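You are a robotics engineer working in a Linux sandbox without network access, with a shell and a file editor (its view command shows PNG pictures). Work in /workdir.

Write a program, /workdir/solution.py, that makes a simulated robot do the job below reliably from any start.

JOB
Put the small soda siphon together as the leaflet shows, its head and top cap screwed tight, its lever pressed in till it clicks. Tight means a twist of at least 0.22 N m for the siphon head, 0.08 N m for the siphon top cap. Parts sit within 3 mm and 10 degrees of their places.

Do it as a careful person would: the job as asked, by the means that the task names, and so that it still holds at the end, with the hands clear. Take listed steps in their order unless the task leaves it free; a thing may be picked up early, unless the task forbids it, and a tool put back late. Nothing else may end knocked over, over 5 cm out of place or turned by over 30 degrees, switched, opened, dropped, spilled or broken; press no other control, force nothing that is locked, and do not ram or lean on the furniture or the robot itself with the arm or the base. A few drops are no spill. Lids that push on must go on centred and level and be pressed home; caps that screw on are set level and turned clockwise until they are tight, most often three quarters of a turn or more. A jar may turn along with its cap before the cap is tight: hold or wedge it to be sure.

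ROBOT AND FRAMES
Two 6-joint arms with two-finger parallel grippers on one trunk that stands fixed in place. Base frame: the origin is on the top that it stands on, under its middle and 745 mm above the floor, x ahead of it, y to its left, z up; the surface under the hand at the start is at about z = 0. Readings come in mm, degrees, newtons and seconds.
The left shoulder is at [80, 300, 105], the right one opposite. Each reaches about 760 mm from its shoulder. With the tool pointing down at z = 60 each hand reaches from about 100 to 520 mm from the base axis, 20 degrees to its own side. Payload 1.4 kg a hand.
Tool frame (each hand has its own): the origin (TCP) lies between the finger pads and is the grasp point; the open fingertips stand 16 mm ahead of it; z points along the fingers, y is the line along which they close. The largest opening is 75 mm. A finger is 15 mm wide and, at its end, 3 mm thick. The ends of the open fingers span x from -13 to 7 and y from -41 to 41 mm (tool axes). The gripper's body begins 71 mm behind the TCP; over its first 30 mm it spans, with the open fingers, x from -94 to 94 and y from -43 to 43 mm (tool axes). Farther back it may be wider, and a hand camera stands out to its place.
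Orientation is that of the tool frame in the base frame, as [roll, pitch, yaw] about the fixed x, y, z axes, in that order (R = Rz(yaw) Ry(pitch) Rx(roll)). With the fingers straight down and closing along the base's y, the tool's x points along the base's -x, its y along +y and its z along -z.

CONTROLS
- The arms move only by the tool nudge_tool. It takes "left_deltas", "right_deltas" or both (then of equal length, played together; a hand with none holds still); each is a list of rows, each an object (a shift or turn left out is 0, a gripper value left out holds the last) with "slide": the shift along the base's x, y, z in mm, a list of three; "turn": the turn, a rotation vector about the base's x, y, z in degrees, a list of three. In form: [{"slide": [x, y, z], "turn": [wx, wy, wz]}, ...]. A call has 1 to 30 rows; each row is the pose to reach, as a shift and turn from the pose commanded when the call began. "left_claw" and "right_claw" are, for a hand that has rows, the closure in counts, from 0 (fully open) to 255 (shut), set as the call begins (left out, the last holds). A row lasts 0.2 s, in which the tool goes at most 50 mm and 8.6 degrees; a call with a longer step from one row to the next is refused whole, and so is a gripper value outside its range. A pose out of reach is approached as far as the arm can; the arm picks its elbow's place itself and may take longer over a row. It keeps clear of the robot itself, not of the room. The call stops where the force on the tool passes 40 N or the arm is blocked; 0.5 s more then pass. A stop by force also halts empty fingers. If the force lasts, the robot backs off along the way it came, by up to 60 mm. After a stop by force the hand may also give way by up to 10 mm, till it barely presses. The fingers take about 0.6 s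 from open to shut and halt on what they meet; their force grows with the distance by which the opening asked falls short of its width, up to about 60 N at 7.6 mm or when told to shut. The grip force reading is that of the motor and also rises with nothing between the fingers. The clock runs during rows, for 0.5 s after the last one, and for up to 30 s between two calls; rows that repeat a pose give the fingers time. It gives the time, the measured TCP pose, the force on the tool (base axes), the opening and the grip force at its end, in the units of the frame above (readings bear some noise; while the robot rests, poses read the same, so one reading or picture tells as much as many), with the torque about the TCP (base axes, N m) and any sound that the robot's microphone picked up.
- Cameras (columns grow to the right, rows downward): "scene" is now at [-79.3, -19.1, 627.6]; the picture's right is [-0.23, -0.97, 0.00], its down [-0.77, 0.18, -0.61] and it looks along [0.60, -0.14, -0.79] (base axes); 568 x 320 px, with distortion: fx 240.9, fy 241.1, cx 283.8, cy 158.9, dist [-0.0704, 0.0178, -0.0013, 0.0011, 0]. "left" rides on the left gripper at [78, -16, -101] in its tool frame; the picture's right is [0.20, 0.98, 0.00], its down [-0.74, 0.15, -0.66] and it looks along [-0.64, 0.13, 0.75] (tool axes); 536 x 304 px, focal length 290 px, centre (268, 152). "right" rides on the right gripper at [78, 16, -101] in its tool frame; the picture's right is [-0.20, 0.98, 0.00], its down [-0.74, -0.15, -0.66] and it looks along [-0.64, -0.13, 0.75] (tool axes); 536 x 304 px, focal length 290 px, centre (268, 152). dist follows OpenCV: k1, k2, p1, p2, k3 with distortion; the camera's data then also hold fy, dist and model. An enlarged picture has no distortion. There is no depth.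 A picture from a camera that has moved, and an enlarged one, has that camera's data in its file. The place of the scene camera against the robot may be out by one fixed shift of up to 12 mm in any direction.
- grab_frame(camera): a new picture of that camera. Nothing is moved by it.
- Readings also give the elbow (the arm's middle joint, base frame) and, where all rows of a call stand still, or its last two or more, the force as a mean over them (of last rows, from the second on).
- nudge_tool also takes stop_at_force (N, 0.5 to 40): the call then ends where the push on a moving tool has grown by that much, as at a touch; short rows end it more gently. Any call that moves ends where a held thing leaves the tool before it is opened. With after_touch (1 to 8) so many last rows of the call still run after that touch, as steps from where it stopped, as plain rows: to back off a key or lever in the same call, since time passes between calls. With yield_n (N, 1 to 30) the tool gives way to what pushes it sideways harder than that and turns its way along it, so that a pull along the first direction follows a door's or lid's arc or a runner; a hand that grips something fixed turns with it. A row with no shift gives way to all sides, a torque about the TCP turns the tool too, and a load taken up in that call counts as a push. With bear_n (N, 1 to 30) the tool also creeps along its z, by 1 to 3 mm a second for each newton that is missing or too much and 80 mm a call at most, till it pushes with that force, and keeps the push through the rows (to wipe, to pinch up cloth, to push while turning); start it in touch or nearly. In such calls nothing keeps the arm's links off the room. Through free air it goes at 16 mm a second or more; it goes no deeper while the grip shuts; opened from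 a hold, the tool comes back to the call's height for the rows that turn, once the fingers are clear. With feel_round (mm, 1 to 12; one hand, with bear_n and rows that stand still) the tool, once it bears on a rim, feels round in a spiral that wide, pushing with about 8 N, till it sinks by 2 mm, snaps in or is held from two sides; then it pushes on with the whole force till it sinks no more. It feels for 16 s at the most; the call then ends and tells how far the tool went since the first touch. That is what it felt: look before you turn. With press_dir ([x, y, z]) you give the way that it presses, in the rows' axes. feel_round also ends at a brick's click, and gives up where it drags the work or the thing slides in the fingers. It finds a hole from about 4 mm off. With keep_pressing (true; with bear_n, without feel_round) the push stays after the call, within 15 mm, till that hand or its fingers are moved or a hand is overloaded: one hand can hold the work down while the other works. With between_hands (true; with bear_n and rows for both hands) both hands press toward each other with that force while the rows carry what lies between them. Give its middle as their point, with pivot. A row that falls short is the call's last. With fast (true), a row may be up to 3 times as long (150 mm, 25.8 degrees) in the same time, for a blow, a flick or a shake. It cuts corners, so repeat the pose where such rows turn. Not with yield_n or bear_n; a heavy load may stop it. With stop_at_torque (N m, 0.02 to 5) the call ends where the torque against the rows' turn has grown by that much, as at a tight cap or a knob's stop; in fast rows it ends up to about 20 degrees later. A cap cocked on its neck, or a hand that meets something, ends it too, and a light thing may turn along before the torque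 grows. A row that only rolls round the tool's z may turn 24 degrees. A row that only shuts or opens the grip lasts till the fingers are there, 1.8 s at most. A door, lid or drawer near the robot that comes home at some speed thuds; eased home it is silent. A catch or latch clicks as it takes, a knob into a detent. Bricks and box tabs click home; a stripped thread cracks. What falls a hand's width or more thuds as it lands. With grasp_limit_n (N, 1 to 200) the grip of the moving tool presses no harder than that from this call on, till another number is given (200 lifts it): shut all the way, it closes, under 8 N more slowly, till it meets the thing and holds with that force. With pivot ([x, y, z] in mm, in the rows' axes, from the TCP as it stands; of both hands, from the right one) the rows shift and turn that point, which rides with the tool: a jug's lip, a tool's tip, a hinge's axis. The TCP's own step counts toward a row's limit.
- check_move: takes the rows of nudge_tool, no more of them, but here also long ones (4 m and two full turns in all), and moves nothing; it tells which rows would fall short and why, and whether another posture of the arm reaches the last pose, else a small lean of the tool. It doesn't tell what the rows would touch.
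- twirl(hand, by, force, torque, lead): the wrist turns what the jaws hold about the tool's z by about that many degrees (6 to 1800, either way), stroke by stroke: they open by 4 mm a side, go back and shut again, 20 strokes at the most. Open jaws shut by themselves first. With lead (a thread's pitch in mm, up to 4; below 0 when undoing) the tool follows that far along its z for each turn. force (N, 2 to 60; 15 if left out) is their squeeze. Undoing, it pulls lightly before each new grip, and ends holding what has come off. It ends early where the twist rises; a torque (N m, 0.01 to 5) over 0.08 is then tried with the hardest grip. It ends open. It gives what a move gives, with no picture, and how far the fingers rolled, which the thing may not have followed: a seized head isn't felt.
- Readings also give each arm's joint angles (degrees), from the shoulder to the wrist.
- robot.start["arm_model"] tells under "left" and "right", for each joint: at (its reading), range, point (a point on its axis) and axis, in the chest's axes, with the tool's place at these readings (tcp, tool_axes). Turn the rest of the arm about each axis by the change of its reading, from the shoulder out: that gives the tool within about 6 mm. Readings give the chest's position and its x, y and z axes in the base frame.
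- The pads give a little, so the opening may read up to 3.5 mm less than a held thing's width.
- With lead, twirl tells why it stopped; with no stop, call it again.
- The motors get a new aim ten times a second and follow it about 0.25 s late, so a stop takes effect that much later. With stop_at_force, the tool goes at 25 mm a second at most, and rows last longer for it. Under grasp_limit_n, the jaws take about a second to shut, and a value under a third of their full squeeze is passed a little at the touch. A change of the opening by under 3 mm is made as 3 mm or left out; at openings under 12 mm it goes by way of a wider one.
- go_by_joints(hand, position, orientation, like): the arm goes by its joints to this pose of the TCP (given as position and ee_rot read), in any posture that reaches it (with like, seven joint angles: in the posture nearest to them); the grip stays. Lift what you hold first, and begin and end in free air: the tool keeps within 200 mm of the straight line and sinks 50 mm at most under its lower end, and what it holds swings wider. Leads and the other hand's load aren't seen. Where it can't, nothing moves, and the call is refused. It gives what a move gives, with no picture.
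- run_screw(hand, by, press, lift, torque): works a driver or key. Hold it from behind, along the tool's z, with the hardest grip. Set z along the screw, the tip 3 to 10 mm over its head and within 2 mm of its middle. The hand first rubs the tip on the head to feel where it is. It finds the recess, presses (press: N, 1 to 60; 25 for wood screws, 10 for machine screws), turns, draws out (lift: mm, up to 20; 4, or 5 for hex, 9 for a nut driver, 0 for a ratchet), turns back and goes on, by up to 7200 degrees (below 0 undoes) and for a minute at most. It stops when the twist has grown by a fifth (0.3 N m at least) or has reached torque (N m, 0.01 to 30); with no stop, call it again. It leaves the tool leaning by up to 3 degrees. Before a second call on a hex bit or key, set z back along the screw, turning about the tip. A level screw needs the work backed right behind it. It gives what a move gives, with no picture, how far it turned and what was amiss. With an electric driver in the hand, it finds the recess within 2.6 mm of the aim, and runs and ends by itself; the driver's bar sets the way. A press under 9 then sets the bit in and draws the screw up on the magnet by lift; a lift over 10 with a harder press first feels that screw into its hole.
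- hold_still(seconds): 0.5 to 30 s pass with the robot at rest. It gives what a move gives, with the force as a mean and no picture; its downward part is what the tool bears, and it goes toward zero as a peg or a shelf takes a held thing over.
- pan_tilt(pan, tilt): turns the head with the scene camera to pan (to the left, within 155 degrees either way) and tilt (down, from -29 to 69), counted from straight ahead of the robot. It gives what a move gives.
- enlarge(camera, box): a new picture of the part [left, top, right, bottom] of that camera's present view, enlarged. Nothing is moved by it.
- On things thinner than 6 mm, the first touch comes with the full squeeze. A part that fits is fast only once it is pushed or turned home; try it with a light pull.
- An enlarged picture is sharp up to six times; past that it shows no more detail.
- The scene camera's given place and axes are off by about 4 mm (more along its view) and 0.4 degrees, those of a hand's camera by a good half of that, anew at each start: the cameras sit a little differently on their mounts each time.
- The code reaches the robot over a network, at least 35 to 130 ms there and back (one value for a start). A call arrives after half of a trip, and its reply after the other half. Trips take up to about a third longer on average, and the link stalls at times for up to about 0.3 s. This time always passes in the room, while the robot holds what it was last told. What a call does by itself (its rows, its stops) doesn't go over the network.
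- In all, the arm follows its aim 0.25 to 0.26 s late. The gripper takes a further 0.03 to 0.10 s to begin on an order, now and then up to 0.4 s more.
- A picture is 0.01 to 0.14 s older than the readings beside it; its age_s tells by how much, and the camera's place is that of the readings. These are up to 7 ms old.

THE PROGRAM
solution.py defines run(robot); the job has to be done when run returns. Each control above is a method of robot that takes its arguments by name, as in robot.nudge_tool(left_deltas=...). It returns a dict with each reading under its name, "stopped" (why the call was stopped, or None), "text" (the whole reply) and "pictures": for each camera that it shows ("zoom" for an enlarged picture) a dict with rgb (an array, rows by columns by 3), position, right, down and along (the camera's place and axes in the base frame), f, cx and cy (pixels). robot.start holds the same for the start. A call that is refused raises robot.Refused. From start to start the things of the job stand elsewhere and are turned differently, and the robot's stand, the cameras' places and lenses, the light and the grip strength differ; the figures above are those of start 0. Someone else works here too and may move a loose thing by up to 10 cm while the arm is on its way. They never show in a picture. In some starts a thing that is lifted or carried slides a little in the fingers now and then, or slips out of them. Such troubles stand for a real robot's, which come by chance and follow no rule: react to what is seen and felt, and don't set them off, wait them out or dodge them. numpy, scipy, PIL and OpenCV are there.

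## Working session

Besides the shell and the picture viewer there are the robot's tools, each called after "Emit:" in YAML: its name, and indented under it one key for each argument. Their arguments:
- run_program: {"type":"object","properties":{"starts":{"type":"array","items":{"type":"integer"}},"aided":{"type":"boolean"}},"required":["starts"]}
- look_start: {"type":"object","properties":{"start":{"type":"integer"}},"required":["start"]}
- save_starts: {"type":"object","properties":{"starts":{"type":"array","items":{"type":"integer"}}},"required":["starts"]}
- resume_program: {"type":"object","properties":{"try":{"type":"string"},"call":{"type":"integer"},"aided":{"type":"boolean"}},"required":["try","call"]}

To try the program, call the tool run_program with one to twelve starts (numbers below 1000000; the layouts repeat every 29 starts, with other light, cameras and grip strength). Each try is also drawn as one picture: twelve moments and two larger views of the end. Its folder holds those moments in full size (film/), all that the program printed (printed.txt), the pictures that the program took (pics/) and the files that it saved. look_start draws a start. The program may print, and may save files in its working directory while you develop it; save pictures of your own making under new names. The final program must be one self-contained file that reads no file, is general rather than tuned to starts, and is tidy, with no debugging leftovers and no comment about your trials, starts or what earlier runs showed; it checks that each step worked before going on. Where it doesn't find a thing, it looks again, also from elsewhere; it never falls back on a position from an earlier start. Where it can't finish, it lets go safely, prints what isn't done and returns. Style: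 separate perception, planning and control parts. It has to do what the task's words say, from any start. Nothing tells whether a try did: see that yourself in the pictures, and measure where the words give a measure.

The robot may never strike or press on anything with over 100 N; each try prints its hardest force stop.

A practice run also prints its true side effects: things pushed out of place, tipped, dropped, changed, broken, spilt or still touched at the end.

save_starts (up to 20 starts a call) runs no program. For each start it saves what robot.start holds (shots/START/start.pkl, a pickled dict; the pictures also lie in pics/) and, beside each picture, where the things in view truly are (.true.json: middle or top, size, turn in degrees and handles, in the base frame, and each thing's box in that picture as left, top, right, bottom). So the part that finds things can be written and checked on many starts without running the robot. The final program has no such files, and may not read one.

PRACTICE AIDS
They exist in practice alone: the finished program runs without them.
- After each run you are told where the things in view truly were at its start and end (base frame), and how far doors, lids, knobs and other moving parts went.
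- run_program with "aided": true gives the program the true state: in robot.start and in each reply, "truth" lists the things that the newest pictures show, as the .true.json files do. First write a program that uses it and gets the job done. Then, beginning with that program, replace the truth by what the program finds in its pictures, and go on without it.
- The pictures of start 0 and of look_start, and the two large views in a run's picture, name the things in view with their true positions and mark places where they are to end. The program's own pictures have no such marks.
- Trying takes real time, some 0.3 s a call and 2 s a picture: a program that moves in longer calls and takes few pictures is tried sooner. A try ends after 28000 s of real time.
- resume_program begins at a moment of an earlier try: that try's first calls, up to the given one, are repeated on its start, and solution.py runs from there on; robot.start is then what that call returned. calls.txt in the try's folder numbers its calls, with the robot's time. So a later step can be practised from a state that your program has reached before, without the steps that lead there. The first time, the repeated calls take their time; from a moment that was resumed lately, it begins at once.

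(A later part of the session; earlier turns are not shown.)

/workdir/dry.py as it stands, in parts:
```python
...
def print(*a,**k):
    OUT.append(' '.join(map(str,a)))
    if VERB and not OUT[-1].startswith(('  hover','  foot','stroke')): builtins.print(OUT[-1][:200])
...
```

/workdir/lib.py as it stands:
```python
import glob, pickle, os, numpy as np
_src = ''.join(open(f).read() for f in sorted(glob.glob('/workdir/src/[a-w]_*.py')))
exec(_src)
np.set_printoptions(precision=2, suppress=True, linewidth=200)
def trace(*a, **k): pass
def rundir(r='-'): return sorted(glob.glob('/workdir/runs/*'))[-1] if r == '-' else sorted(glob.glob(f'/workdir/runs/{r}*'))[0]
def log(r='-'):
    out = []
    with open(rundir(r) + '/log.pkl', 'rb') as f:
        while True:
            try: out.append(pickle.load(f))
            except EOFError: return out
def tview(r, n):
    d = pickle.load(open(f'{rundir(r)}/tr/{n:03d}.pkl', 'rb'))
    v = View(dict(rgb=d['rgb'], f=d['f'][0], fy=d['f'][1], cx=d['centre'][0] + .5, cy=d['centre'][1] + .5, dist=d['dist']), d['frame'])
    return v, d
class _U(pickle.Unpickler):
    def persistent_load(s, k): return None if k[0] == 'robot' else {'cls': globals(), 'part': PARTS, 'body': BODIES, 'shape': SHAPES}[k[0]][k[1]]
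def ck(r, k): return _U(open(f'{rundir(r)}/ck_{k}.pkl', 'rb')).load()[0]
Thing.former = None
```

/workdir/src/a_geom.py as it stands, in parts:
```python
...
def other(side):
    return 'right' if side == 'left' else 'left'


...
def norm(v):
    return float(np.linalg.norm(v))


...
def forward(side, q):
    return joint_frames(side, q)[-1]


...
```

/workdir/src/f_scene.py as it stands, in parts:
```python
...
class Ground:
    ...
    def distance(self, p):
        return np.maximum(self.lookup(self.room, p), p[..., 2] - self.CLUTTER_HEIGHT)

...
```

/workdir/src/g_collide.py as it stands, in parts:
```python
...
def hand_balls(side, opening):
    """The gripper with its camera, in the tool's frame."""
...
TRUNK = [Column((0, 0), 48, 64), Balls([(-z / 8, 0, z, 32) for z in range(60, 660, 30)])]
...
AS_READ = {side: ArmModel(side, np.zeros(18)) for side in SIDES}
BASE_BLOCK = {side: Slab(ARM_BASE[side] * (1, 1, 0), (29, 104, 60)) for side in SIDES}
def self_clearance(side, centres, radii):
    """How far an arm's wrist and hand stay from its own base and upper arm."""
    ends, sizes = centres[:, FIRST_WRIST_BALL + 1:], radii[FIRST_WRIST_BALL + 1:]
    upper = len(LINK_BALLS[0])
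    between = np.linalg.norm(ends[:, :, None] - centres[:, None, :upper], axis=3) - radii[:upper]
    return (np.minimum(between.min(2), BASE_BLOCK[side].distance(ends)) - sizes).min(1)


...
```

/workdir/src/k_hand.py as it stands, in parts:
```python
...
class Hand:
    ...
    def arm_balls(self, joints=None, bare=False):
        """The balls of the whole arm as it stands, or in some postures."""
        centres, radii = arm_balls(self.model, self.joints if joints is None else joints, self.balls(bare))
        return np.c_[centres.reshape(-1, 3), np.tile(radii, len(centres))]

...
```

```bash
cd /workdir; grep -n "hindrance" src/*.py; grep -n "STEP 10" runs/091_start195/out.txt; awk '/STEP 10/{f=1} f' runs/091_start195/out.txt | grep -v "^  #" | head -50 | cut -c1-230
```

```text
src/k_hand.py:101:    def hindrance(self):
src/k_hand.py:181:        if self.hindrance > 2:
src/k_hand.py:183:        if self.hindrance > 2:
src/k_hand.py:215:            if self.hindrance > 0:
396:===== STEP 10 screw the cap tight: call 621 clock 819.4 real 913 cpu 142
420:===== STEP 10 screw the cap tight: call 789 clock 1077.2 real 1178 cpu 145
430:===== STEP 10 screw the cap tight: call 822 clock 1115.7 real 1210 cpu 147
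439:===== STEP 10 screw the cap tight: call 860 clock 1157.5 real 1234 cpu 149
450:===== STEP 10 screw the cap tight: call 909 clock 1217.8 real 1280 cpu 151
459:===== STEP 10 screw the cap tight: call 942 clock 1255.8 real 1304 cpu 153
468:===== STEP 10 screw the cap tight: call 969 clock 1288.8 real 1329 cpu 155
477:===== STEP 10 screw the cap tight: call 1001 clock 1326.2 real 1353 cpu 157
486:===== STEP 10 screw the cap tight: call 1035 clock 1364.5 real 1376 cpu 159
495:===== STEP 10 screw the cap tight: call 1060 clock 1395.9 real 1399 cpu 161
504:===== STEP 10 screw the cap tight: call 1086 clock 1428.1 real 1422 cpu 163
513:===== STEP 10 screw the cap tight: call 1113 clock 1461.8 real 1447 cpu 166
===== STEP 10 screw the cap tight: call 621 clock 819.4 real 913 cpu 142
holding t831.5 right p [311.63  53.07 103.48] lag [-0.21 -0.07 -0.  ] E [ 0.51  0.24 -0.07  0.05] F [-0.1 -0.6  0.4] M [ 0.02 -0.02  0.08] w 65.6 40.0 None {}
stroke cap h 229.0 turn 90 [ 0.02  0.04  0.09 -0.07 -0.01  0.02 -0.03 -0.03  0.07  0.12 -0.01  0.09  0.06  0.06  0.11  0.01] w 33.2 [324.5   60.22]
stroke cap h 228.6 turn 90 [ 0.02  0.06  0.05 -0.06  0.04  0.09 -0.01  0.03  0.02  0.08  0.04 -0.06  0.04  0.05  0.09 -0.01] w 33.2 [324.41  60.2 ]
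stroke cap h 228.2 turn 90 [ 0.02  0.1   0.01 -0.05  0.01  0.07 -0.06  0.01  0.01  0.13 -0.04 -0.05  0.02  0.05 -0.03  0.04] w 33.2 [324.51  60.1 ]
stroke cap h 227.9 turn 90 [ 0.02  0.11 -0.07  0.01  0.08  0.2  -0.06  0.1   0.05  0.09  0.01  0.06  0.04  0.03  0.15 -0.06] w 33.2 [324.51  60.2 ]
stroke cap h 227.5 turn 90 [-0.02  0.15 -0.14 -0.07  0.05  0.13 -0.08  0.1  -0.02  0.02 -0.02 -0.05  0.05  0.07  0.03  0.05] w 32.9 [324.41  60.2 ]
stroke cap h 227.1 turn 90 [ 0.02  0.11 -0.03 -0.01  0.02  0.05 -0.02  0.02  0.01  0.06 -0.08  0.04  0.04  0.07  0.07 -0.02] w 32.9 [324.41  60.3 ]
stroke cap h 226.7 turn 90 [ 0.01  0.08 -0.03 -0.03  0.    0.07 -0.09  0.03  0.02  0.07 -0.02  0.01  0.01  0.03 -0.05  0.04] w 32.9 [324.41  60.3 ]
stroke cap h 226.4 turn 90 [ 0.04  0.13 -0.04  0.02  0.03  0.05  0.02  0.02 -0.02  0.04 -0.05 -0.04  0.04  0.14 -0.03  0.02] w 32.9 [324.41  60.3 ]
stroke cap h 226.0 turn 90 [ 0.03  0.11 -0.02 -0.   -0.02  0.05 -0.06 -0.04  0.01  0.05 -0.03  0.02  0.02  0.04 -0.01  0.03] w 32.9 [324.41  60.29]
stroke cap h 225.6 turn 91 [-0.04  0.06 -0.13 -0.06  0.01  0.08 -0.06  0.01 -0.    0.03 -0.01 -0.03  0.01  0.06 -0.11  0.08] w 32.9 [324.41  60.29]
stroke cap h 225.2 turn 90 [ 0.02  0.07 -0.06  0.04  0.07  0.12 -0.02  0.1   0.01  0.06 -0.01 -0.03  0.07  0.05  0.11  0.04] w 32.7 [324.41  60.29]
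stroke cap h 224.9 turn 90 [ 0.02  0.17  0.02 -0.14  0.01  0.1  -0.1   0.04  0.04  0.12 -0.03  0.03  0.12  0.16  0.06  0.13] w 32.4 [324.41  60.29]
stroke cap h 224.5 turn 46 [0.14 0.18 0.15 0.08 0.27 0.34 0.22 0.24] w 32.4 [324.41  60.29]
stroke cap h 224.3 turn 46 [0.16 0.24 0.08 0.17 0.29 0.39 0.24 0.24] w 32.7 [324.41  60.29]
  STOPPED 779 stopped in row 4 (left hand): the held thing left the tool; the commanded pose is now the measured one
Trouble: the left hand was stopped: stopped in row 4 (left hand): the held thing left the tool; the commanded pose is now the measured one
  gone []
seated cap (array([ 0.18, -0.15,  0.74]), array([-1.82,  1.89]))
===== STEP 10 screw the cap tight: call 789 clock 1077.2 real 1178 cpu 145
holding t1086.1 right p [312.01  55.86 105.13] lag [-1.14  1.14  0.1 ] E [ 0.83  1.23 -0.51 -0.12] F [0.2 0.1 1.7] M [0.08 0.07 0.03] w 65.6 40.3 None {}
stroke cap h 224.9 turn 35 [0.2  0.2  0.32 0.09] w 33.2 [323.59  62.9 ]
Trouble: the left hand is held back
  gone []
seated cap (array([ 0.46, -0.07, -0.4 ]), array([-0.24,  0.05]))
===== STEP 10 screw the cap tight: call 822 clock 1115.7 real 1210 cpu 147
holding t1138.7 right p [311.98  55.72 105.56] lag [-0.91  1.12  0.3 ] E [ 0.8   1.11 -0.37 -0.09] F [2.1 3.  0.1] M [ 0.13  0.11 -0.07] w 65.6 39.9 None {}
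Trouble: the left hand is held back
  gone []
seated cap (array([ 0.44, -0.1 ,  0.07]), array([-0.43,  0.08]))
===== STEP 10 screw the cap tight: call 860 clock 1157.5 real 1234 cpu 149
holding t1172.5 right p [311.51  55.24 104.53] lag [-0.91  0.83 -0.2 ] E [ 0.77  1.17 -0.49 -0.1 ] F [ 1.1 -1.  -0.1] M [ 0.11  0.09 -0.05] w 65.6 39.6 None {}
stroke cap h 224.4 turn 45 [0.13 0.13 0.21 0.04 0.33 0.36 0.4  0.23] w 32.4 [323.02  61.73]
stroke cap h 224.2 turn 45 [0.18 0.2  0.23 0.11 0.31 0.36 0.37 0.21] w 32.4 [323.02  61.62]
Trouble: the left hand is held back
  gone []
seated cap (array([ 0.45, -0.12,  0.31]), array([-0.43,  0.1 ]))
===== STEP 10 screw the cap tight: call 909 clock 1217.8 real 1280 cpu 151
holding t1236.2 right p [311.12  55.16 104.65] lag [-0.92  0.97  0.  ] E [ 0.42  0.75 -0.08 -0.1 ] F [-0.3 -0.9  3.8] M [-0.03  0.13 -0.01] w 65.6 39.9 None {}
Trouble: the left hand is held back
  gone []
seated cap (array([ 0.58, -0.11, -0.16]), array([-0.24,  0.09]))
===== STEP 10 screw the cap tight: call 942 clock 1255.8 real 1304 cpu 153
holding t1270.0 right p [311.33  55.09 103.84] lag [-0.81  1.03 -0.1 ] E [ 0.63  1.07 -0.41 -0.1 ] F [-0.5 -0.9  2.6] M [ 0.02  0.18 -0.05] w 65.6 39.9 None {}
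Trouble: the left hand is held back
  gone []
seated cap (array([ 0.51, -0.13,  0.08]), array([-0.35,  0.15]))
===== STEP 10 screw the cap tight: call 969 clock 1288.8 real 1329 cpu 155
holding t1306.1 right p [310.85  55.87 104.27] lag [-1.16  1.18  0.1 ] E [ 0.79  1.37 -0.38 -0.15] F [ 0.5 -0.4 -1.1] M [ 0.21  0.1  -0.01] w 65.6 40.2 None {}
```

```bash
cd /workdir; cat x3.py; sed -n 120,150p src/g_collide.py; grep -n "TRUNK" src/*.py
```

```text
from lib import *
import sys
L=log(sys.argv[1]); side=sys.argv[2]; t0,t1=map(float,sys.argv[3:5])
for r in L:
    if t0<=r['t']<=t1 and r['side']==side:
        A=forward(side,r['aims'][-1]); Q=forward(side,r['q'])
        print(r['t'],len(r['aims']),'aim',A[:3,3].round(0),'lag',(Q-A)[:3,3].round(1),'dq',(r['q']-r['aims'][-1]).round(1),'F',r['F'].round(),'w',r['w'],(r['stopped'] or '')[:12])
    """How far the wrist is in front of the axis about which the arm swings. Near that, the arm cannot be steered."""
    slopes = np.radians(np.cumsum(np.atleast_2d(joints)[:, 1:4], 1) - (0, FOREARM_BEND, 0))
    return SHOULDER_OUT + np.sin(slopes) @ (UPPER_ARM, FOREARM, WRIST_LINK)


class Space:
    """What one arm, with the balls of its hand and load, has to keep clear of. Obstacles come as (obstacle, margin)."""

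    def __init__(self, model, hand, obstacles):
        self.model, self.hand, self.obstacles = model, hand, obstacles

    def gaps(self, joints):
        """For each posture and obstacle: the free distance beyond the margin. The robot itself is the last obstacle:
        both as the arm truly stands, and as its readings have it, by which the robot stops it."""
        side, (centres, radii) = self.model.side, arm_balls(self.model, joints, self.hand)
        as_read = arm_balls(AS_READ[side], joints, self.hand)[0]
        found = [(obstacle.distance(centres) - radii).min(1) - margin for obstacle, margin in self.obstacles]
        own = [self_clearance(side, apply(inv(self.model.base), centres), radii) - 3,
               self_clearance(side, as_read, radii) - 8]
        own += [(solid.distance(as_read) - radii).min(1) - 12 for solid in TRUNK] + [swing_radius(joints) - 35]
        return np.stack(found + [np.min(own, 0)], 1)

    def clearance(self, joints):
        return self.gaps(joints).min(1)


JOINT_SWEEP = np.array([8.0, 8.0, 7.0, 4.5, 3.5, 2.5])
FOLDED = np.array([0, -14, 40, 80, 0, 0], float)
TUCKED = np.array([FOLDED[1:], (-25, 90, 55, 0, 0), (-30, 75, 50, 0, 0), (-30, 110, 84, 0, 0), (-10, 50, -10, 0, 0)])


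src/g_collide.py:105:TRUNK = [Column((0, 0), 48, 64), Balls([(-z / 8, 0, z, 32) for z in range(60, 660, 30)])]
src/g_collide.py:139:        own += [(solid.distance(as_read) - radii).min(1) - 12 for solid in TRUNK] + [swing_radius(joints) - 35]
src/h_plan.py:156:        obstacles += [(solid, 7) for solid in TRUNK] + [(Planes(wall), 12) for wall in world.ground.walls]
```

```bash
cd /workdir; grep -n "Trouble\|approach\|STOPPED\|STEP" runs/091_start191/out.txt | tail -24 | cut -c1-260; echo; grep -n "Trouble\|STOPPED" runs/091_start193/out.txt runs/091_start197/out.txt | cut -c1-330; echo; grep -h "refused" runs/0[7-9]*/out.txt | cut -c1-250 | sort | uniq -c
```

```text
103:===== STEP 4 put the head in place: call 132 clock 163.3 real 157 cpu 21
105:approach head left 27 merit 43 lean 80 [-53.21  35.9   87.12  49.72 -23.99  95.  ]
149:===== STEP 5 screw the head tight: call 210 clock 262.3 real 251 cpu 35
175:===== STEP 6 put the plunger in place: call 362 clock 498.0 real 484 cpu 41
177:approach plunger left 54 merit 46 lean 36 [-21.19   4.76 122.52  11.36  -4.63  -5.87]
210:===== STEP 7 put the lever in place: call 403 clock 551.1 real 517 cpu 50
212:approach lever right 54 merit 91 lean -16 [ 15.16  21.31 107.91  61.2  -11.26  40.29]
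225:approach lever right 3 merit 43 lean 36 [ 38.38  36.88  80.48  57.17 -36.75 -85.32]
272:===== STEP 8 put the spring in place: call 488 clock 672.0 real 603 cpu 79
274:approach spring left 46 merit 46 lean 36 [-14.05  -2.16 135.78   3.21   0.3   -0.77]
306:===== STEP 9 put the cap in place: call 533 clock 731.6 real 684 cpu 92
308:approach cap left 7 merit 38 lean 44 [-84.91  17.49 114.02   4.14  23.52  25.05]
311:  STOPPED 543 left hand out of reach, approached as far as the arm can: row 4 (row 4: the arm would meet the robot's body; short by 4.0 mm and 0.0 degrees)
312:Trouble: the left hand was stopped: left hand out of reach, approached as far as the arm can: row 4 (row 4: the arm would meet the robot's body; short by 4.0 mm and 0.0 degrees)
322:approach cap left 7 merit 31 lean 44 [-84.85  17.6  114.04   3.85  23.47  25.03]
325:Trouble: the left hand is held back
329:Trouble: the left hand fell short of its goal
332:approach cap left 7 merit 25 lean 44 [-84.9   17.43 114.26   3.72  23.4   24.96]
335:  STOPPED 588 left hand out of reach, approached as far as the arm can: row 3 (row 3: the arm would meet the robot's body; short by 5.0 mm and 2.0 degrees)
336:Trouble: the left hand was stopped: left hand out of reach, approached as far as the arm can: row 3 (row 3: the arm would meet the robot's body; short by 5.0 mm and 2.0 degrees)
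346:approach cap right 76 merit 91 lean 8 [ 85.07 -20.68 142.26  49.61   3.43  29.36]
358:approach cap left 47 merit 46 lean 38 [-45.35   9.16 123.08   4.31  -0.96  -1.45]
399:===== STEP 10 screw the cap tight: call 681 clock 930.8 real 923 cpu 143
422:===== STEP 11 take the hands clear: call 854 clock 1191.6 real 1200 cpu 145

runs/091_start193/out.txt:110:Trouble: the head has left the hand
runs/091_start193/out.txt:282:  STOPPED 507 stopped in row 4 (right hand): the arm was blocked; the commanded pose is now the measured one
runs/091_start193/out.txt:283:Trouble: the right hand was stopped: stopped in row 4 (right hand): the arm was blocked; the commanded pose is now the measured one
runs/091_start193/out.txt:292:Trouble: the right hand fell short of its goal
runs/091_start193/out.txt:304:Trouble: the lever cannot be fitted as it is held
runs/091_start193/out.txt:361:  STOPPED 615 right hand out of reach, approached as far as the arm can: row 6 (row 6: the arm would meet the robot's body; short by 3.0 mm and 3.0 degrees)
runs/091_start193/out.txt:362:Trouble: the right hand was stopped: right hand out of reach, approached as far as the arm can: row 6 (row 6: the arm would meet the robot's body; short by 3.0 mm and 3.0 degrees)
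runs/091_start197/out.txt:148:Trouble: there is no way to grip the head
```

```bash
cd /workdir; sed -n 1,120p src/g_collide.py; sed -n 150,208p src/g_collide.py
```

```text
# =====================================================================================
# Planning: the arms as balls, the things round them as distance functions
# =====================================================================================

LINK_BALLS = [
    [(0, 0, 0, 47), (0, 0, 60, 45), (0, 0, 110, 34), (0, 0, 160, 34), (0, 0, 210, 42), (0, 0, 264, 50)],
    [(-55, 0, 10, 48), (-60, 0, 60, 40), (-60, 0, 110, 32), (-60, 0, 155, 30), (-60, 0, 200, 32), (-60, 0, 245, 42)],
    [(-10, 0, 35, 30), (-55, 0, 40, 28), (-62, 0, 74, 40)],
    [(0, 0, 0, 33), (0, 0, 35, 31), (0, 0, 60, 30)],
]
FIRST_WRIST_BALL = len(LINK_BALLS[0]) + len(LINK_BALLS[1])


def hand_balls(side, opening):
    """The gripper with its camera, in the tool's frame."""
    balls = [(x, y, -82, 20) for x in (-76, -44, -12) for y in (-26, 0, 26)]
    beside = -1 if side == 'left' else 1
    balls += [(x, beside * (x + 44) / 7.5, -112, r) for x, r in ((5, 14), (30, 13), (55, 13), (84, 20))]
    for s in (-1, 1):
        finger = [(x, 15, -55, 14) for x in (-79, -55, -30, -6)]
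        finger += [(-47, 9, -38, 10), (-26, 9, -36, 11), (-3, 9, -36, 10), (-30, 5, -21, 7), (-15, 5, -20, 7),
                   (0, 5, -20, 7)]
        finger += [(-17, 3, -6, 5), (-7, 3, -6, 5), (2, 3, -6, 5), (-10, 2, 4, 4), (3, 2, 4, 4), (-4, 1.5, 13, 2.5),
                   (4.5, 1.5, 13, 2.5)]
        balls += [(x, s * (opening / 2 + y), z, r) for x, y, z, r in finger]
    return np.array(balls, float)


def moved_balls(T, balls):
    return np.c_[apply(T, balls[:, :3]), balls[:, 3]]


def _turns(angles, axis):
    c, s = np.cos(np.radians(angles)), np.sin(np.radians(angles))
    i, j = (axis + 1) % 3, (axis + 2) % 3
    R = np.zeros((len(angles), 3, 3))
    R[:, axis, axis], R[:, i, i], R[:, j, j], R[:, i, j], R[:, j, i] = 1, c, c, -s, s
    return R


def arm_balls(model, joints, hand):
    """Centres (postures x balls x 3) and radii of an arm's balls, with those of its hand and load."""
    side, q = model.side, np.atleast_2d(joints) + model.offsets
    swing = _turns(q[:, 0], 2)
    R = [swing @ _turns(q[:, 1:k].sum(1), 1) for k in (2, 3, 4)]
    R.append(R[2] @ _turns(q[:, 4], 0) @ _turns(q[:, 5], 2))
    p = [ARM_BASE[side] + SHOULDER_OUT * swing[:, :, 0]]
    for turn, step in zip(R, ((0, 0, UPPER_ARM), (-60, 0, 245), (0, 0, WRIST_LINK), WRIST_TO_TCP)):
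        p.append(p[-1] + turn @ np.array(step, float))
    groups = [np.array(b, float) for b in LINK_BALLS] + [moved_balls(model.tool, hand)]
    centres = [at[:, None] + b[:, :3] @ turn.transpose(0, 2, 1) for at, turn, b in zip(p, R + R[-1:], groups)]
    return apply(model.base, np.concatenate(centres, 1)), np.concatenate([b[:, 3] for b in groups])


class Column:
    """An upright cylinder."""

    def __init__(self, at, radius, top):
        self.at, self.radius, self.top = np.array(at[:2], float), radius, top

    def distance(self, p):
        out = np.hypot(p[..., 0] - self.at[0], p[..., 1] - self.at[1]) - self.radius
        up = p[..., 2] - self.top
        return np.where((out > 0) & (up > 0), np.hypot(out, up), np.maximum(out, up))


class Planes:
    """A convex solid, given by its faces' outward normals and offsets."""

    def __init__(self, planes, T=None):
        self.planes = np.array(planes, float).reshape(-1, 4) @ (np.eye(4) if T is None else inv(T))

    def distance(self, p):
        return (p @ self.planes[:, :3].T + self.planes[:, 3]).max(-1)


class Slab:
    def __init__(self, middle, halves):
        self.middle, self.halves = np.array(middle, float), np.array(halves, float)

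    def distance(self, p):
        beyond = np.abs(p - self.middle) - self.halves
        return np.linalg.norm(np.maximum(beyond, 0), axis=-1) + np.minimum(beyond.max(-1), 0)


class Balls:
    def __init__(self, balls):
        balls = np.array(balls, float)
        self.centres, self.radii = balls[:, :3], balls[:, 3]

    def distance(self, p):
        flat = p.reshape(-1, 3)
        square = (flat * flat).sum(1)[:, None] - 2 * flat @ self.centres.T + (self.centres ** 2).sum(1)
        return (np.sqrt(np.maximum(square, 0)) - self.radii).min(1).reshape(p.shape[:-1])

    def hides(self, points, eye):
        lengths = np.linalg.norm(points - eye, axis=1)[:, None]
        along = (points - eye) / lengths @ (self.centres - eye).T
        beside = ((self.centres - eye) ** 2).sum(1) - along ** 2
        return np.any((beside < self.radii ** 2) & (along > self.radii) & (along < lengths - self.radii), 1)


TRUNK = [Column((0, 0), 48, 64), Balls([(-z / 8, 0, z, 32) for z in range(60, 660, 30)])]
BASE_COLUMN = {side: Column(ARM_BASE[side], 55, 145) for side in SIDES}
AS_READ = {side: ArmModel(side, np.zeros(18)) for side in SIDES}
BASE_BLOCK = {side: Slab(ARM_BASE[side] * (1, 1, 0), (29, 104, 60)) for side in SIDES}


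def self_clearance(side, centres, radii):
    """How far an arm's wrist and hand stay from its own base and upper arm."""
    ends, sizes = centres[:, FIRST_WRIST_BALL + 1:], radii[FIRST_WRIST_BALL + 1:]
    upper = len(LINK_BALLS[0])
    between = np.linalg.norm(ends[:, :, None] - centres[:, None, :upper], axis=3) - radii[:upper]
    return (np.minimum(between.min(2), BASE_BLOCK[side].distance(ends)) - sizes).min(1)


def swing_radius(joints):
    """How far the wrist is in front of the axis about which the arm swings. Near that, the arm cannot be steered."""

def between_joints(a, b, step=14.0):
    n = max(1, math.ceil(norm((b - a) * JOINT_SWEEP) / step))
    return a + (b - a) * np.linspace(0, 1, n + 1)[:, None]


def plan_path(space, start, goal, margin, effort=1200):
    """Corners of a path in the joints that keeps the margin, or near its ends as much as these do; or None."""
    ends = np.array([start, goal])
    slack = np.minimum(space.gaps(ends), margin) - 2.0

    def free(a, b):
        q = between_joints(a, b)
        away = np.linalg.norm((q[:, None] - ends) * JOINT_SWEEP, axis=2)
        needed = np.minimum((slack + 0.08 * np.maximum(away - 20, 0)[:, :, None]).min(1), margin)
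        return bool(np.all(space.gaps(q) >= needed))

    if free(start, goal):
        return [start, goal]
    rng = np.random.default_rng(int(abs(start.sum() * 100)))
    low, high = JOINT_LOW[space.model.side] + 4, JOINT_HIGH[space.model.side] - 4
    low[2] = 30.0
    trees = [([start], [-1]), ([goal], [-1])]

    def grow(tree, target, stride):
        nodes, parents = tree
        i = int(np.argmin(np.linalg.norm((np.array(nodes) - target) * JOINT_SWEEP, axis=1)))
        length = norm((target - nodes[i]) * JOINT_SWEEP)
        new = target if length <= stride else nodes[i] + (target - nodes[i]) * stride / length
        if not free(nodes[i], new):
            return None
        nodes.append(new)
        parents.append(i)
        return new

    def branch(tree):
        nodes, parents = tree
        chain = [len(nodes) - 1]
        while parents[chain[-1]] >= 0:
            chain.append(parents[chain[-1]])
        return [nodes[i] for i in chain]

    for turn in range(effort):
        centre = start + (goal - start) * rng.random() + (0, -15, -10, 0, 0, 0)
        if turn > 40 and rng.random() < 0.5:
            centre, spread = np.r_[centre[0], TUCKED[rng.integers(len(TUCKED))]], (20, 8, 8, 12, 12, 12)
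        else:
            spread = min(75, 15 + 0.12 * turn)
        new = grow(trees[turn % 2], np.clip(centre + rng.normal(size=6) * spread, low, high), 260.0)
        if new is not None and grow(trees[1 - turn % 2], new, 1e9) is not None:
            path = branch(trees[0])[::-1] + branch(trees[1])[1:]
            for _ in range(25):
                legs = [between_joints(a, b, 60.0)[:-1] for a, b in zip(path, path[1:])]
                dense, owner = np.vstack(legs), np.repeat(np.arange(len(legs)), [len(leg) for leg in legs])
                i, j = np.sort(rng.integers(0, len(owner), 2))
                if owner[i] < owner[j] and free(dense[i], dense[j]):
                    path = path[:owner[i] + 1] + [dense[i], dense[j]] + path[owner[j] + 1:]
            return path
    return None
```

```bash
cd /workdir; cat > x7.py <<'E'
from lib import *
import sys
rows=[]
for d in sorted(glob.glob('runs/0[7-9]*')):
    if not os.path.exists(d+'/log.pkl'): continue
    try: L=log(os.path.basename(d))
    except Exception as e: continue
    best=None
    for r in L:
        side=r['side']; hb=hand_balls(side, r['w'])
        c,rad=arm_balls(AS_READ[side], r['aims'], hb)
        D=np.min([s.distance(c)-rad for s in TRUNK],0)
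        g=D.min(); k=np.unravel_index(D.argmin(),D.shape)
        own=self_clearance(side,c,rad).min()
        body='body' in (r['stopped'] or '')
        if body: print('REFUSED',d,r['t'],side,round(g,1),'own',round(own,1),k[1],c[k],r['stopped'][-60:])
        if best is None or g<best[0]: best=(g,r['t'],side,k[1],c[k],np.round(norm((forward(side,r['q'])-forward(side,r['aims'][-1]))[:3,3]),1))
    if best and best[0]<25: print(d,round(best[0],1),*best[1:])
E
python3 x7.py
```

```text
runs/070_start36 22.6 1030.5 left 30 [65.11 61.09 74.63] 1.6
REFUSED runs/071_start43 711.7 right 42.6 own 222.4 31 [-156.81  -41.73  634.1 ] uld meet the robot's body; short by 10.0 mm and 2.0 degrees)
REFUSED runs/071_start43 836.8 left 0.4 own 55.6 46 [30.43 40.75 21.83] ould meet the robot's body; short by 4.0 mm and 1.0 degrees)
runs/071_start43 0.4 836.8 left 46 [30.43 40.75 21.83] 13.4
runs/071_start46 7.4 853.7 left 30 [ 71.56 -22.2   69.06] 3.0
runs/076_start50 21.8 714.6 left 30 [64.52 61.17 72.66] 2.0
runs/076_start51 24.2 588.5 left 36 [79.48 10.53 78.36] 2.9
REFUSED runs/078_start75 874.3 left 47.7 own 198.5 30 [113.32 -20.85  71.84] ould meet the robot's body; short by 6.0 mm and 3.0 degrees)
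runs/078_start75 21.1 890.8 left 30 [ 86.21 -22.47  52.86] 1.9
runs/078_start80 23.7 556.6 left 36 [78.97  9.66 78.55] 2.0
runs/081_start101 24.4 848.6 right 30 [92.2  -0.78 67.68] 4.2
REFUSED runs/081_start104 838.0 left 49.8 own 216.1 34 [  41.02 -103.44   72.08] ould meet the robot's body; short by 7.0 mm and 1.0 degrees)
runs/081_start104 18.0 857.1 left 30 [ 83.56 -20.38  33.56] 3.0
runs/081_start109 23.7 570.2 left 36 [78.95 11.16 77.99] 1.8
REFUSED runs/085_start135 753.3 right -12.1 own 148.0 30 [55.57  6.07 39.57] ould meet the robot's body; short by 5.0 mm and 5.0 degrees)
runs/085_start135 -12.1 753.3 right 30 [55.57  6.07 39.57] 7.4
runs/085_start138 24.6 586.1 left 36 [79.01 10.87 80.1 ] 0.5
runs/091_start188 12.6 780.0 right 30 [80.23 -3.08 68.58] 3.6
REFUSED runs/091_start191 750.6 left 40.9 own 197.5 30 [104.71 -30.09  53.15] ould meet the robot's body; short by 4.0 mm and 0.0 degrees)
REFUSED runs/091_start191 789.1 left 47.3 own 198.4 30 [113.   -20.75  71.05] ould meet the robot's body; short by 5.0 mm and 2.0 degrees)
runs/091_start191 23.1 770.5 left 30 [ 86.29 -29.32  48.66] 11.1
REFUSED runs/091_start193 863.0 right -14.6 own 146.6 30 [52.98  6.58 39.34] ould meet the robot's body; short by 3.0 mm and 3.0 degrees)
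runs/091_start193 -14.6 863.0 right 30 [52.98  6.58 39.34] 9.6
runs/091_start196 21.9 585.3 left 36 [77.91  9.3  76.47] 3.4
```

```bash
cd /workdir; cat > x7.py <<'E'
from lib import *
import sys
for d in sorted(glob.glob('runs/0[7-9]*')):
    if not os.path.exists(d+'/log.pkl'): continue
    try: L=log(os.path.basename(d))
    except Exception as e: continue
    best=None
    for r in L:
        side=r['side']; hb=hand_balls(side, r['w'])
        c,rad=arm_balls(AS_READ[side], r['aims'], hb)
        D=BASE_BLOCK[other(side)].distance(c)-rad
        g=D.min(); k=np.unravel_index(D.argmin(),D.shape)
        c2,_=arm_balls(AS_READ[side], r['q'], hb); g2=(BASE_BLOCK[other(side)].distance(c2)-rad).min()
        body='body' in (r['stopped'] or '')
        if body: print('REFUSED',d,r['t'],side,round(g,1),'got',round(g2,1),k[1],c[k],r['stopped'][-60:])
        if best is None or g<best[0]: best=(g,round(g2,1),r['t'],side,k[1],c[k],np.round(norm((forward(side,r['q'])-forward(side,r['aims'][-1]))[:3,3]),1))
    if best and best[0]<45: print(d,round(best[0],1),*best[1:])
E
python3 x7.py; sed -n 345,366p runs/091_start193/out.txt | cut -c1-200; python3 x3.py 091_start193 right 845 868
```

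```text
runs/070_start114 34.5 37.3 984.2 right 63 [126.03 201.72  25.11] 5.2
runs/070_start57 23.4 24.5 553.1 left 61 [  63.49 -168.57   57.34] 3.4
runs/071_start32 19.2 22.3 516.9 left 44 [ 111.89 -246.61   63.51] 4.2
runs/071_start40 28.5 29.2 803.5 right 46 [ 72.97 165.03  12.75] 1.6
runs/071_start42 34.7 50.0 748.6 left 48 [  92.28 -147.47   61.29] 5.6
REFUSED runs/071_start43 711.7 right 431.1 got 437.0 0 [  59.47 -280.01  105.  ] uld meet the robot's body; short by 10.0 mm and 2.0 degrees)
REFUSED runs/071_start43 836.8 left 200.7 got 207.3 48 [ 65.66   8.79 124.53] ould meet the robot's body; short by 4.0 mm and 1.0 degrees)
runs/071_start43 33.4 34.2 214.9 right 31 [123.06 178.74  88.03] 1.2
runs/071_start44 40.7 44.5 194.0 right 48 [101.46 172.07 107.64] 3.9
runs/071_start46 11.8 13.3 854.5 left 63 [  71.41 -181.7    37.96] 1.4
runs/073_start43 34.4 36.7 181.3 right 31 [124.7  177.5   87.01] 2.2
runs/076_start43 27.1 27.7 741.8 right 63 [118.6  199.04  32.75] 1.1
runs/078_start74 44.4 44.3 928.6 right 63 [110.63 154.33  31.79] 4.3
REFUSED runs/078_start75 874.3 left 6.4 got 12.3 63 [  66.53 -187.1    38.2 ] ould meet the robot's body; short by 6.0 mm and 3.0 degrees)
runs/078_start75 6.4 12.3 874.3 left 63 [  66.53 -187.1    38.2 ] 10.5
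runs/078_start86 28.3 28.8 565.6 left 63 [  68.35 -165.24   49.83] 1.5
runs/080_start90 22.0 23.0 601.2 left 46 [ 113.49 -246.77   53.81] 2.1
runs/081_start101 33.7 36.3 215.1 right 31 [125.1  178.63  85.93] 3.1
runs/081_start102 39.8 41.3 203.5 right 48 [100.77 172.88 107.09] 1.4
runs/081_start103 42.5 43.9 838.1 right 55 [137.23 204.26  71.12] 2.9
REFUSED runs/081_start104 838.0 left 5.3 got 12.8 63 [  64.37 -188.19   35.71] ould meet the robot's body; short by 7.0 mm and 1.0 degrees)
runs/081_start104 5.3 12.8 838.0 left 63 [  64.37 -188.19   35.71] 15.8
runs/082_start115 25.8 25.2 584.2 left 63 [  66.53 -167.66   48.26] 2.0
runs/082_start119 19.2 21.5 552.9 left 46 [ 110.63 -252.84   61.69] 5.7
REFUSED runs/085_start135 753.3 right 56.9 got 65.3 52 [116.06 138.15  79.81] ould meet the robot's body; short by 5.0 mm and 5.0 degrees)
runs/085_start143 29.6 30.6 935.6 right 63 [121.12 218.57  27.73] 2.3
runs/085_start144 24.3 25.5 558.3 left 63 [  65.97 -169.21   51.51] 2.6
runs/085_start146 44.8 47.1 104.1 right 52 [139.63 216.4   80.86] 2.8
runs/089_start172 29.7 30.7 1035.3 right 63 [121.19 220.64  33.14] 4.3
runs/089_start173 27.6 28.6 587.5 left 63 [  67.82 -165.92   49.61] 1.8
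runs/090_start177 19.9 21.8 518.8 left 46 [ 111.39 -246.26   51.5 ] 2.9
runs/090_start185 30.5 30.8 816.9 right 46 [ 73.58 163.01  12.43] 3.0
runs/091_start188 33.0 36.1 259.6 right 31 [124.26 178.53  85.67] 2.9
runs/091_start190 42.5 43.7 816.0 right 55 [137.54 204.71  69.71] 4.5
REFUSED runs/091_start191 750.6 left 9.1 got 11.4 63 [  69.38 -184.44   39.39] ould meet the robot's body; short by 4.0 mm and 0.0 degrees)
REFUSED runs/091_start191 789.1 left 5.5 got 12.7 63 [  66.26 -188.01   37.84] ould meet the robot's body; short by 5.0 mm and 2.0 degrees)
runs/091_start191 5.5 12.7 789.1 left 63 [  66.26 -188.01   37.84] 12.7
REFUSED runs/091_start193 863.0 right 58.6 got 68.8 52 [116.7  136.78  80.68] ould meet the robot's body; short by 3.0 mm and 3.0 degrees)
descend 226.5 foot [  0.29   0.63 226.95] t827.1 right p [387.13   9.72 245.59] lag [ 0.31 -0.56 -1.07] E [ 0.35 -0.05  0.25  0.08] F [2.3 2.1 2.2] M [-0.05  0.05  0.02] w 12.6 50.0 None {'stops so fa
descend 222.0 foot [  0.04   0.47 222.35] t828.1 right p [386.9    9.54 240.99] lag [-0.16 -0.51 -1.17] E [ 0.34 -0.07  0.24  0.07] F [3.8 3.6 5.4] M [-0.07  0.11  0.04] w 12.6 50.1 None {'stops so fa
press 6 foot [ -0.57  -0.85 218.21] t830.5 right p [386.26   8.21 236.79] lag [-0.49 -2.23 -1.36] E [-0.02 -0.08 -6.05  0.04] F [4.3 2.8 8.4] M [-0.01  0.03  0.04] w 12.6 49.9 None {'stops so far': 1}
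press 9 foot [ -0.63  -1.19 217.41] t832.0 right p [386.19   7.88 235.99] lag [-0.74 -2.41 -2.15] E [-0.27 -0.25 -8.96  0.03] F [0.5 0.6 7.7] M [0.03 0.   0.02] w 12.6 50.3 None {'stops so far': 1}
press 12 foot [ -1.37  -1.65 216.18] t833.8 right p [385.49   7.51 234.95] lag [-1.59 -2.26 -2.87] E [ -0.3   -0.25 -11.89   0.04] F [ 3.   1.1 12.2] M [ 0.18 -0.15  0.05] w 12.6 50.4 None {'stops so 
press 15 foot [ -1.65  -2.14 214.45] t835.4 right p [385.22   7.14 233.41] lag [-1.65 -2.28 -3.98] E [ -0.48  -0.37 -14.67   0.05] F [-3.  -3.8  8.4] M [ 0.32 -0.34  0.13] w 12.6 50.4 None {'stops so 
  SOUND 599 snap
press 18 foot [ -1.87  -2.13 212.7 ] t837.0 right p [385.1    7.15 231.8 ] lag [-0.95 -2.56 -5.22] E [ -0.78  -0.61 -17.39   0.03] F [-0.2 -1.8 14.9] M [ 0.27 -0.28  0.03] w 12.6 50.3 None {'heard': '
  # 157 siphon left 0.67 n257 [412.53  37.09  -0.07] axis [-0.   -0.11]
  # 158 seated lever 0.60 n97 [413.37  37.19 218.67] axis [ 1.26 -0.7 ]
seated lever (array([0.1 , 0.35, 0.67]), array([ 1.26, -0.7 ]))
===== STEP 8 put the spring in place: call 605 clock 847.2 real 912 cpu 122
  # 159 sight spring 0.66 n283 [133.63 128.68  -0.08] axis [-0.38  0.67]
approach spring right 22 merit 43 lean 47 [ 76.68  12.97 124.58  -2.06  -8.84  -7.77]
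  # 160 sight spring 0.58 n380 [134.55 127.98  -1.07] axis [0.12 1.46]
  # 161 sight spring 0.61 n366 [133.79 127.95  -1.69] axis [-0.22  1.04]
  STOPPED 615 right hand out of reach, approached as far as the arm can: row 6 (row 6: the arm would meet the robot's body; short by 3.0 mm and 3.0 degrees)
Trouble: the right hand was stopped: right hand out of reach, approached as far as the arm can: row 6 (row 6: the arm would meet the robot's body; short by 3.0 mm and 3.0 degrees)
  gone ['spring']
  # examine coloured 0.00 bare 0.23
  # 162 examine spring m0.01 0.12 n51 [137.55 -25.32   0.03] axis [0.01 0.05]
  # examine coloured 0.67 bare 0.56
845.0 5 aim [373. -13. 260.] lag [-0.8 -0.2 -2.5] dq [ 0.1 -0.1  0.7 -0.2  0.2  0.2] F [ 0. -0. -1.] w 35.6 
848.9 1 aim [373. -13. 260.] lag [-0.9 -0.6 -0.2] dq [ 0.1 -0.5  0.9 -0.5  0.2  0.2] F [2. 2. 2.] w 74.9 
854.9 12 aim [135.  99.  99.] lag [ 1.1 -1.   5.5] dq [-0.1 -1.1  0.5 -0.2  0.1 -0. ] F [1. 3. 3.] w 74.9 
856.9 1 aim [135.  99.  99.] lag [ 0.2 -1.6  3.8] dq [ 0.  -1.   0.6 -0.2  0.3 -0. ] F [-0. -2. -0.] w 34.6 
859.1 8 aim [139.  90.  62.] lag [-1.7 -0.1  0.6] dq [ 0.3 -0.1 -0.   0.2  0.3  0.8] F [1. 3. 1.] w 34.6 
861.0 4 aim [140. 105.  40.] lag [-1.  -2.5  1.9] dq [ 0.1 -0.9  0.7 -0.1  0.1  0.3] F [0. 0. 1.] w 34.6 
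863.0 8 aim [137. 118.  21.] lag [ 0.5 -6.1  7.4] dq [-2.6 -3.1  2.3 -1.1 -8.1 -7.8] F [-0. -9. -0.] w 34.6 right hand o
864.8 6 aim [128.  86.  70.] lag [ 0.4  2.  -1.7] dq [-0.   0.7 -0.3 -0.2  0.   0.1] F [1. 2. 0.] w 34.6 
866.3 1 aim [129.  88.  68.] lag [-0.4  0.2 -0.1] dq [ 0.1  0.  -0.  -0.   0.1  0.1] F [ 0. -2.  0.] w 34.6 
```

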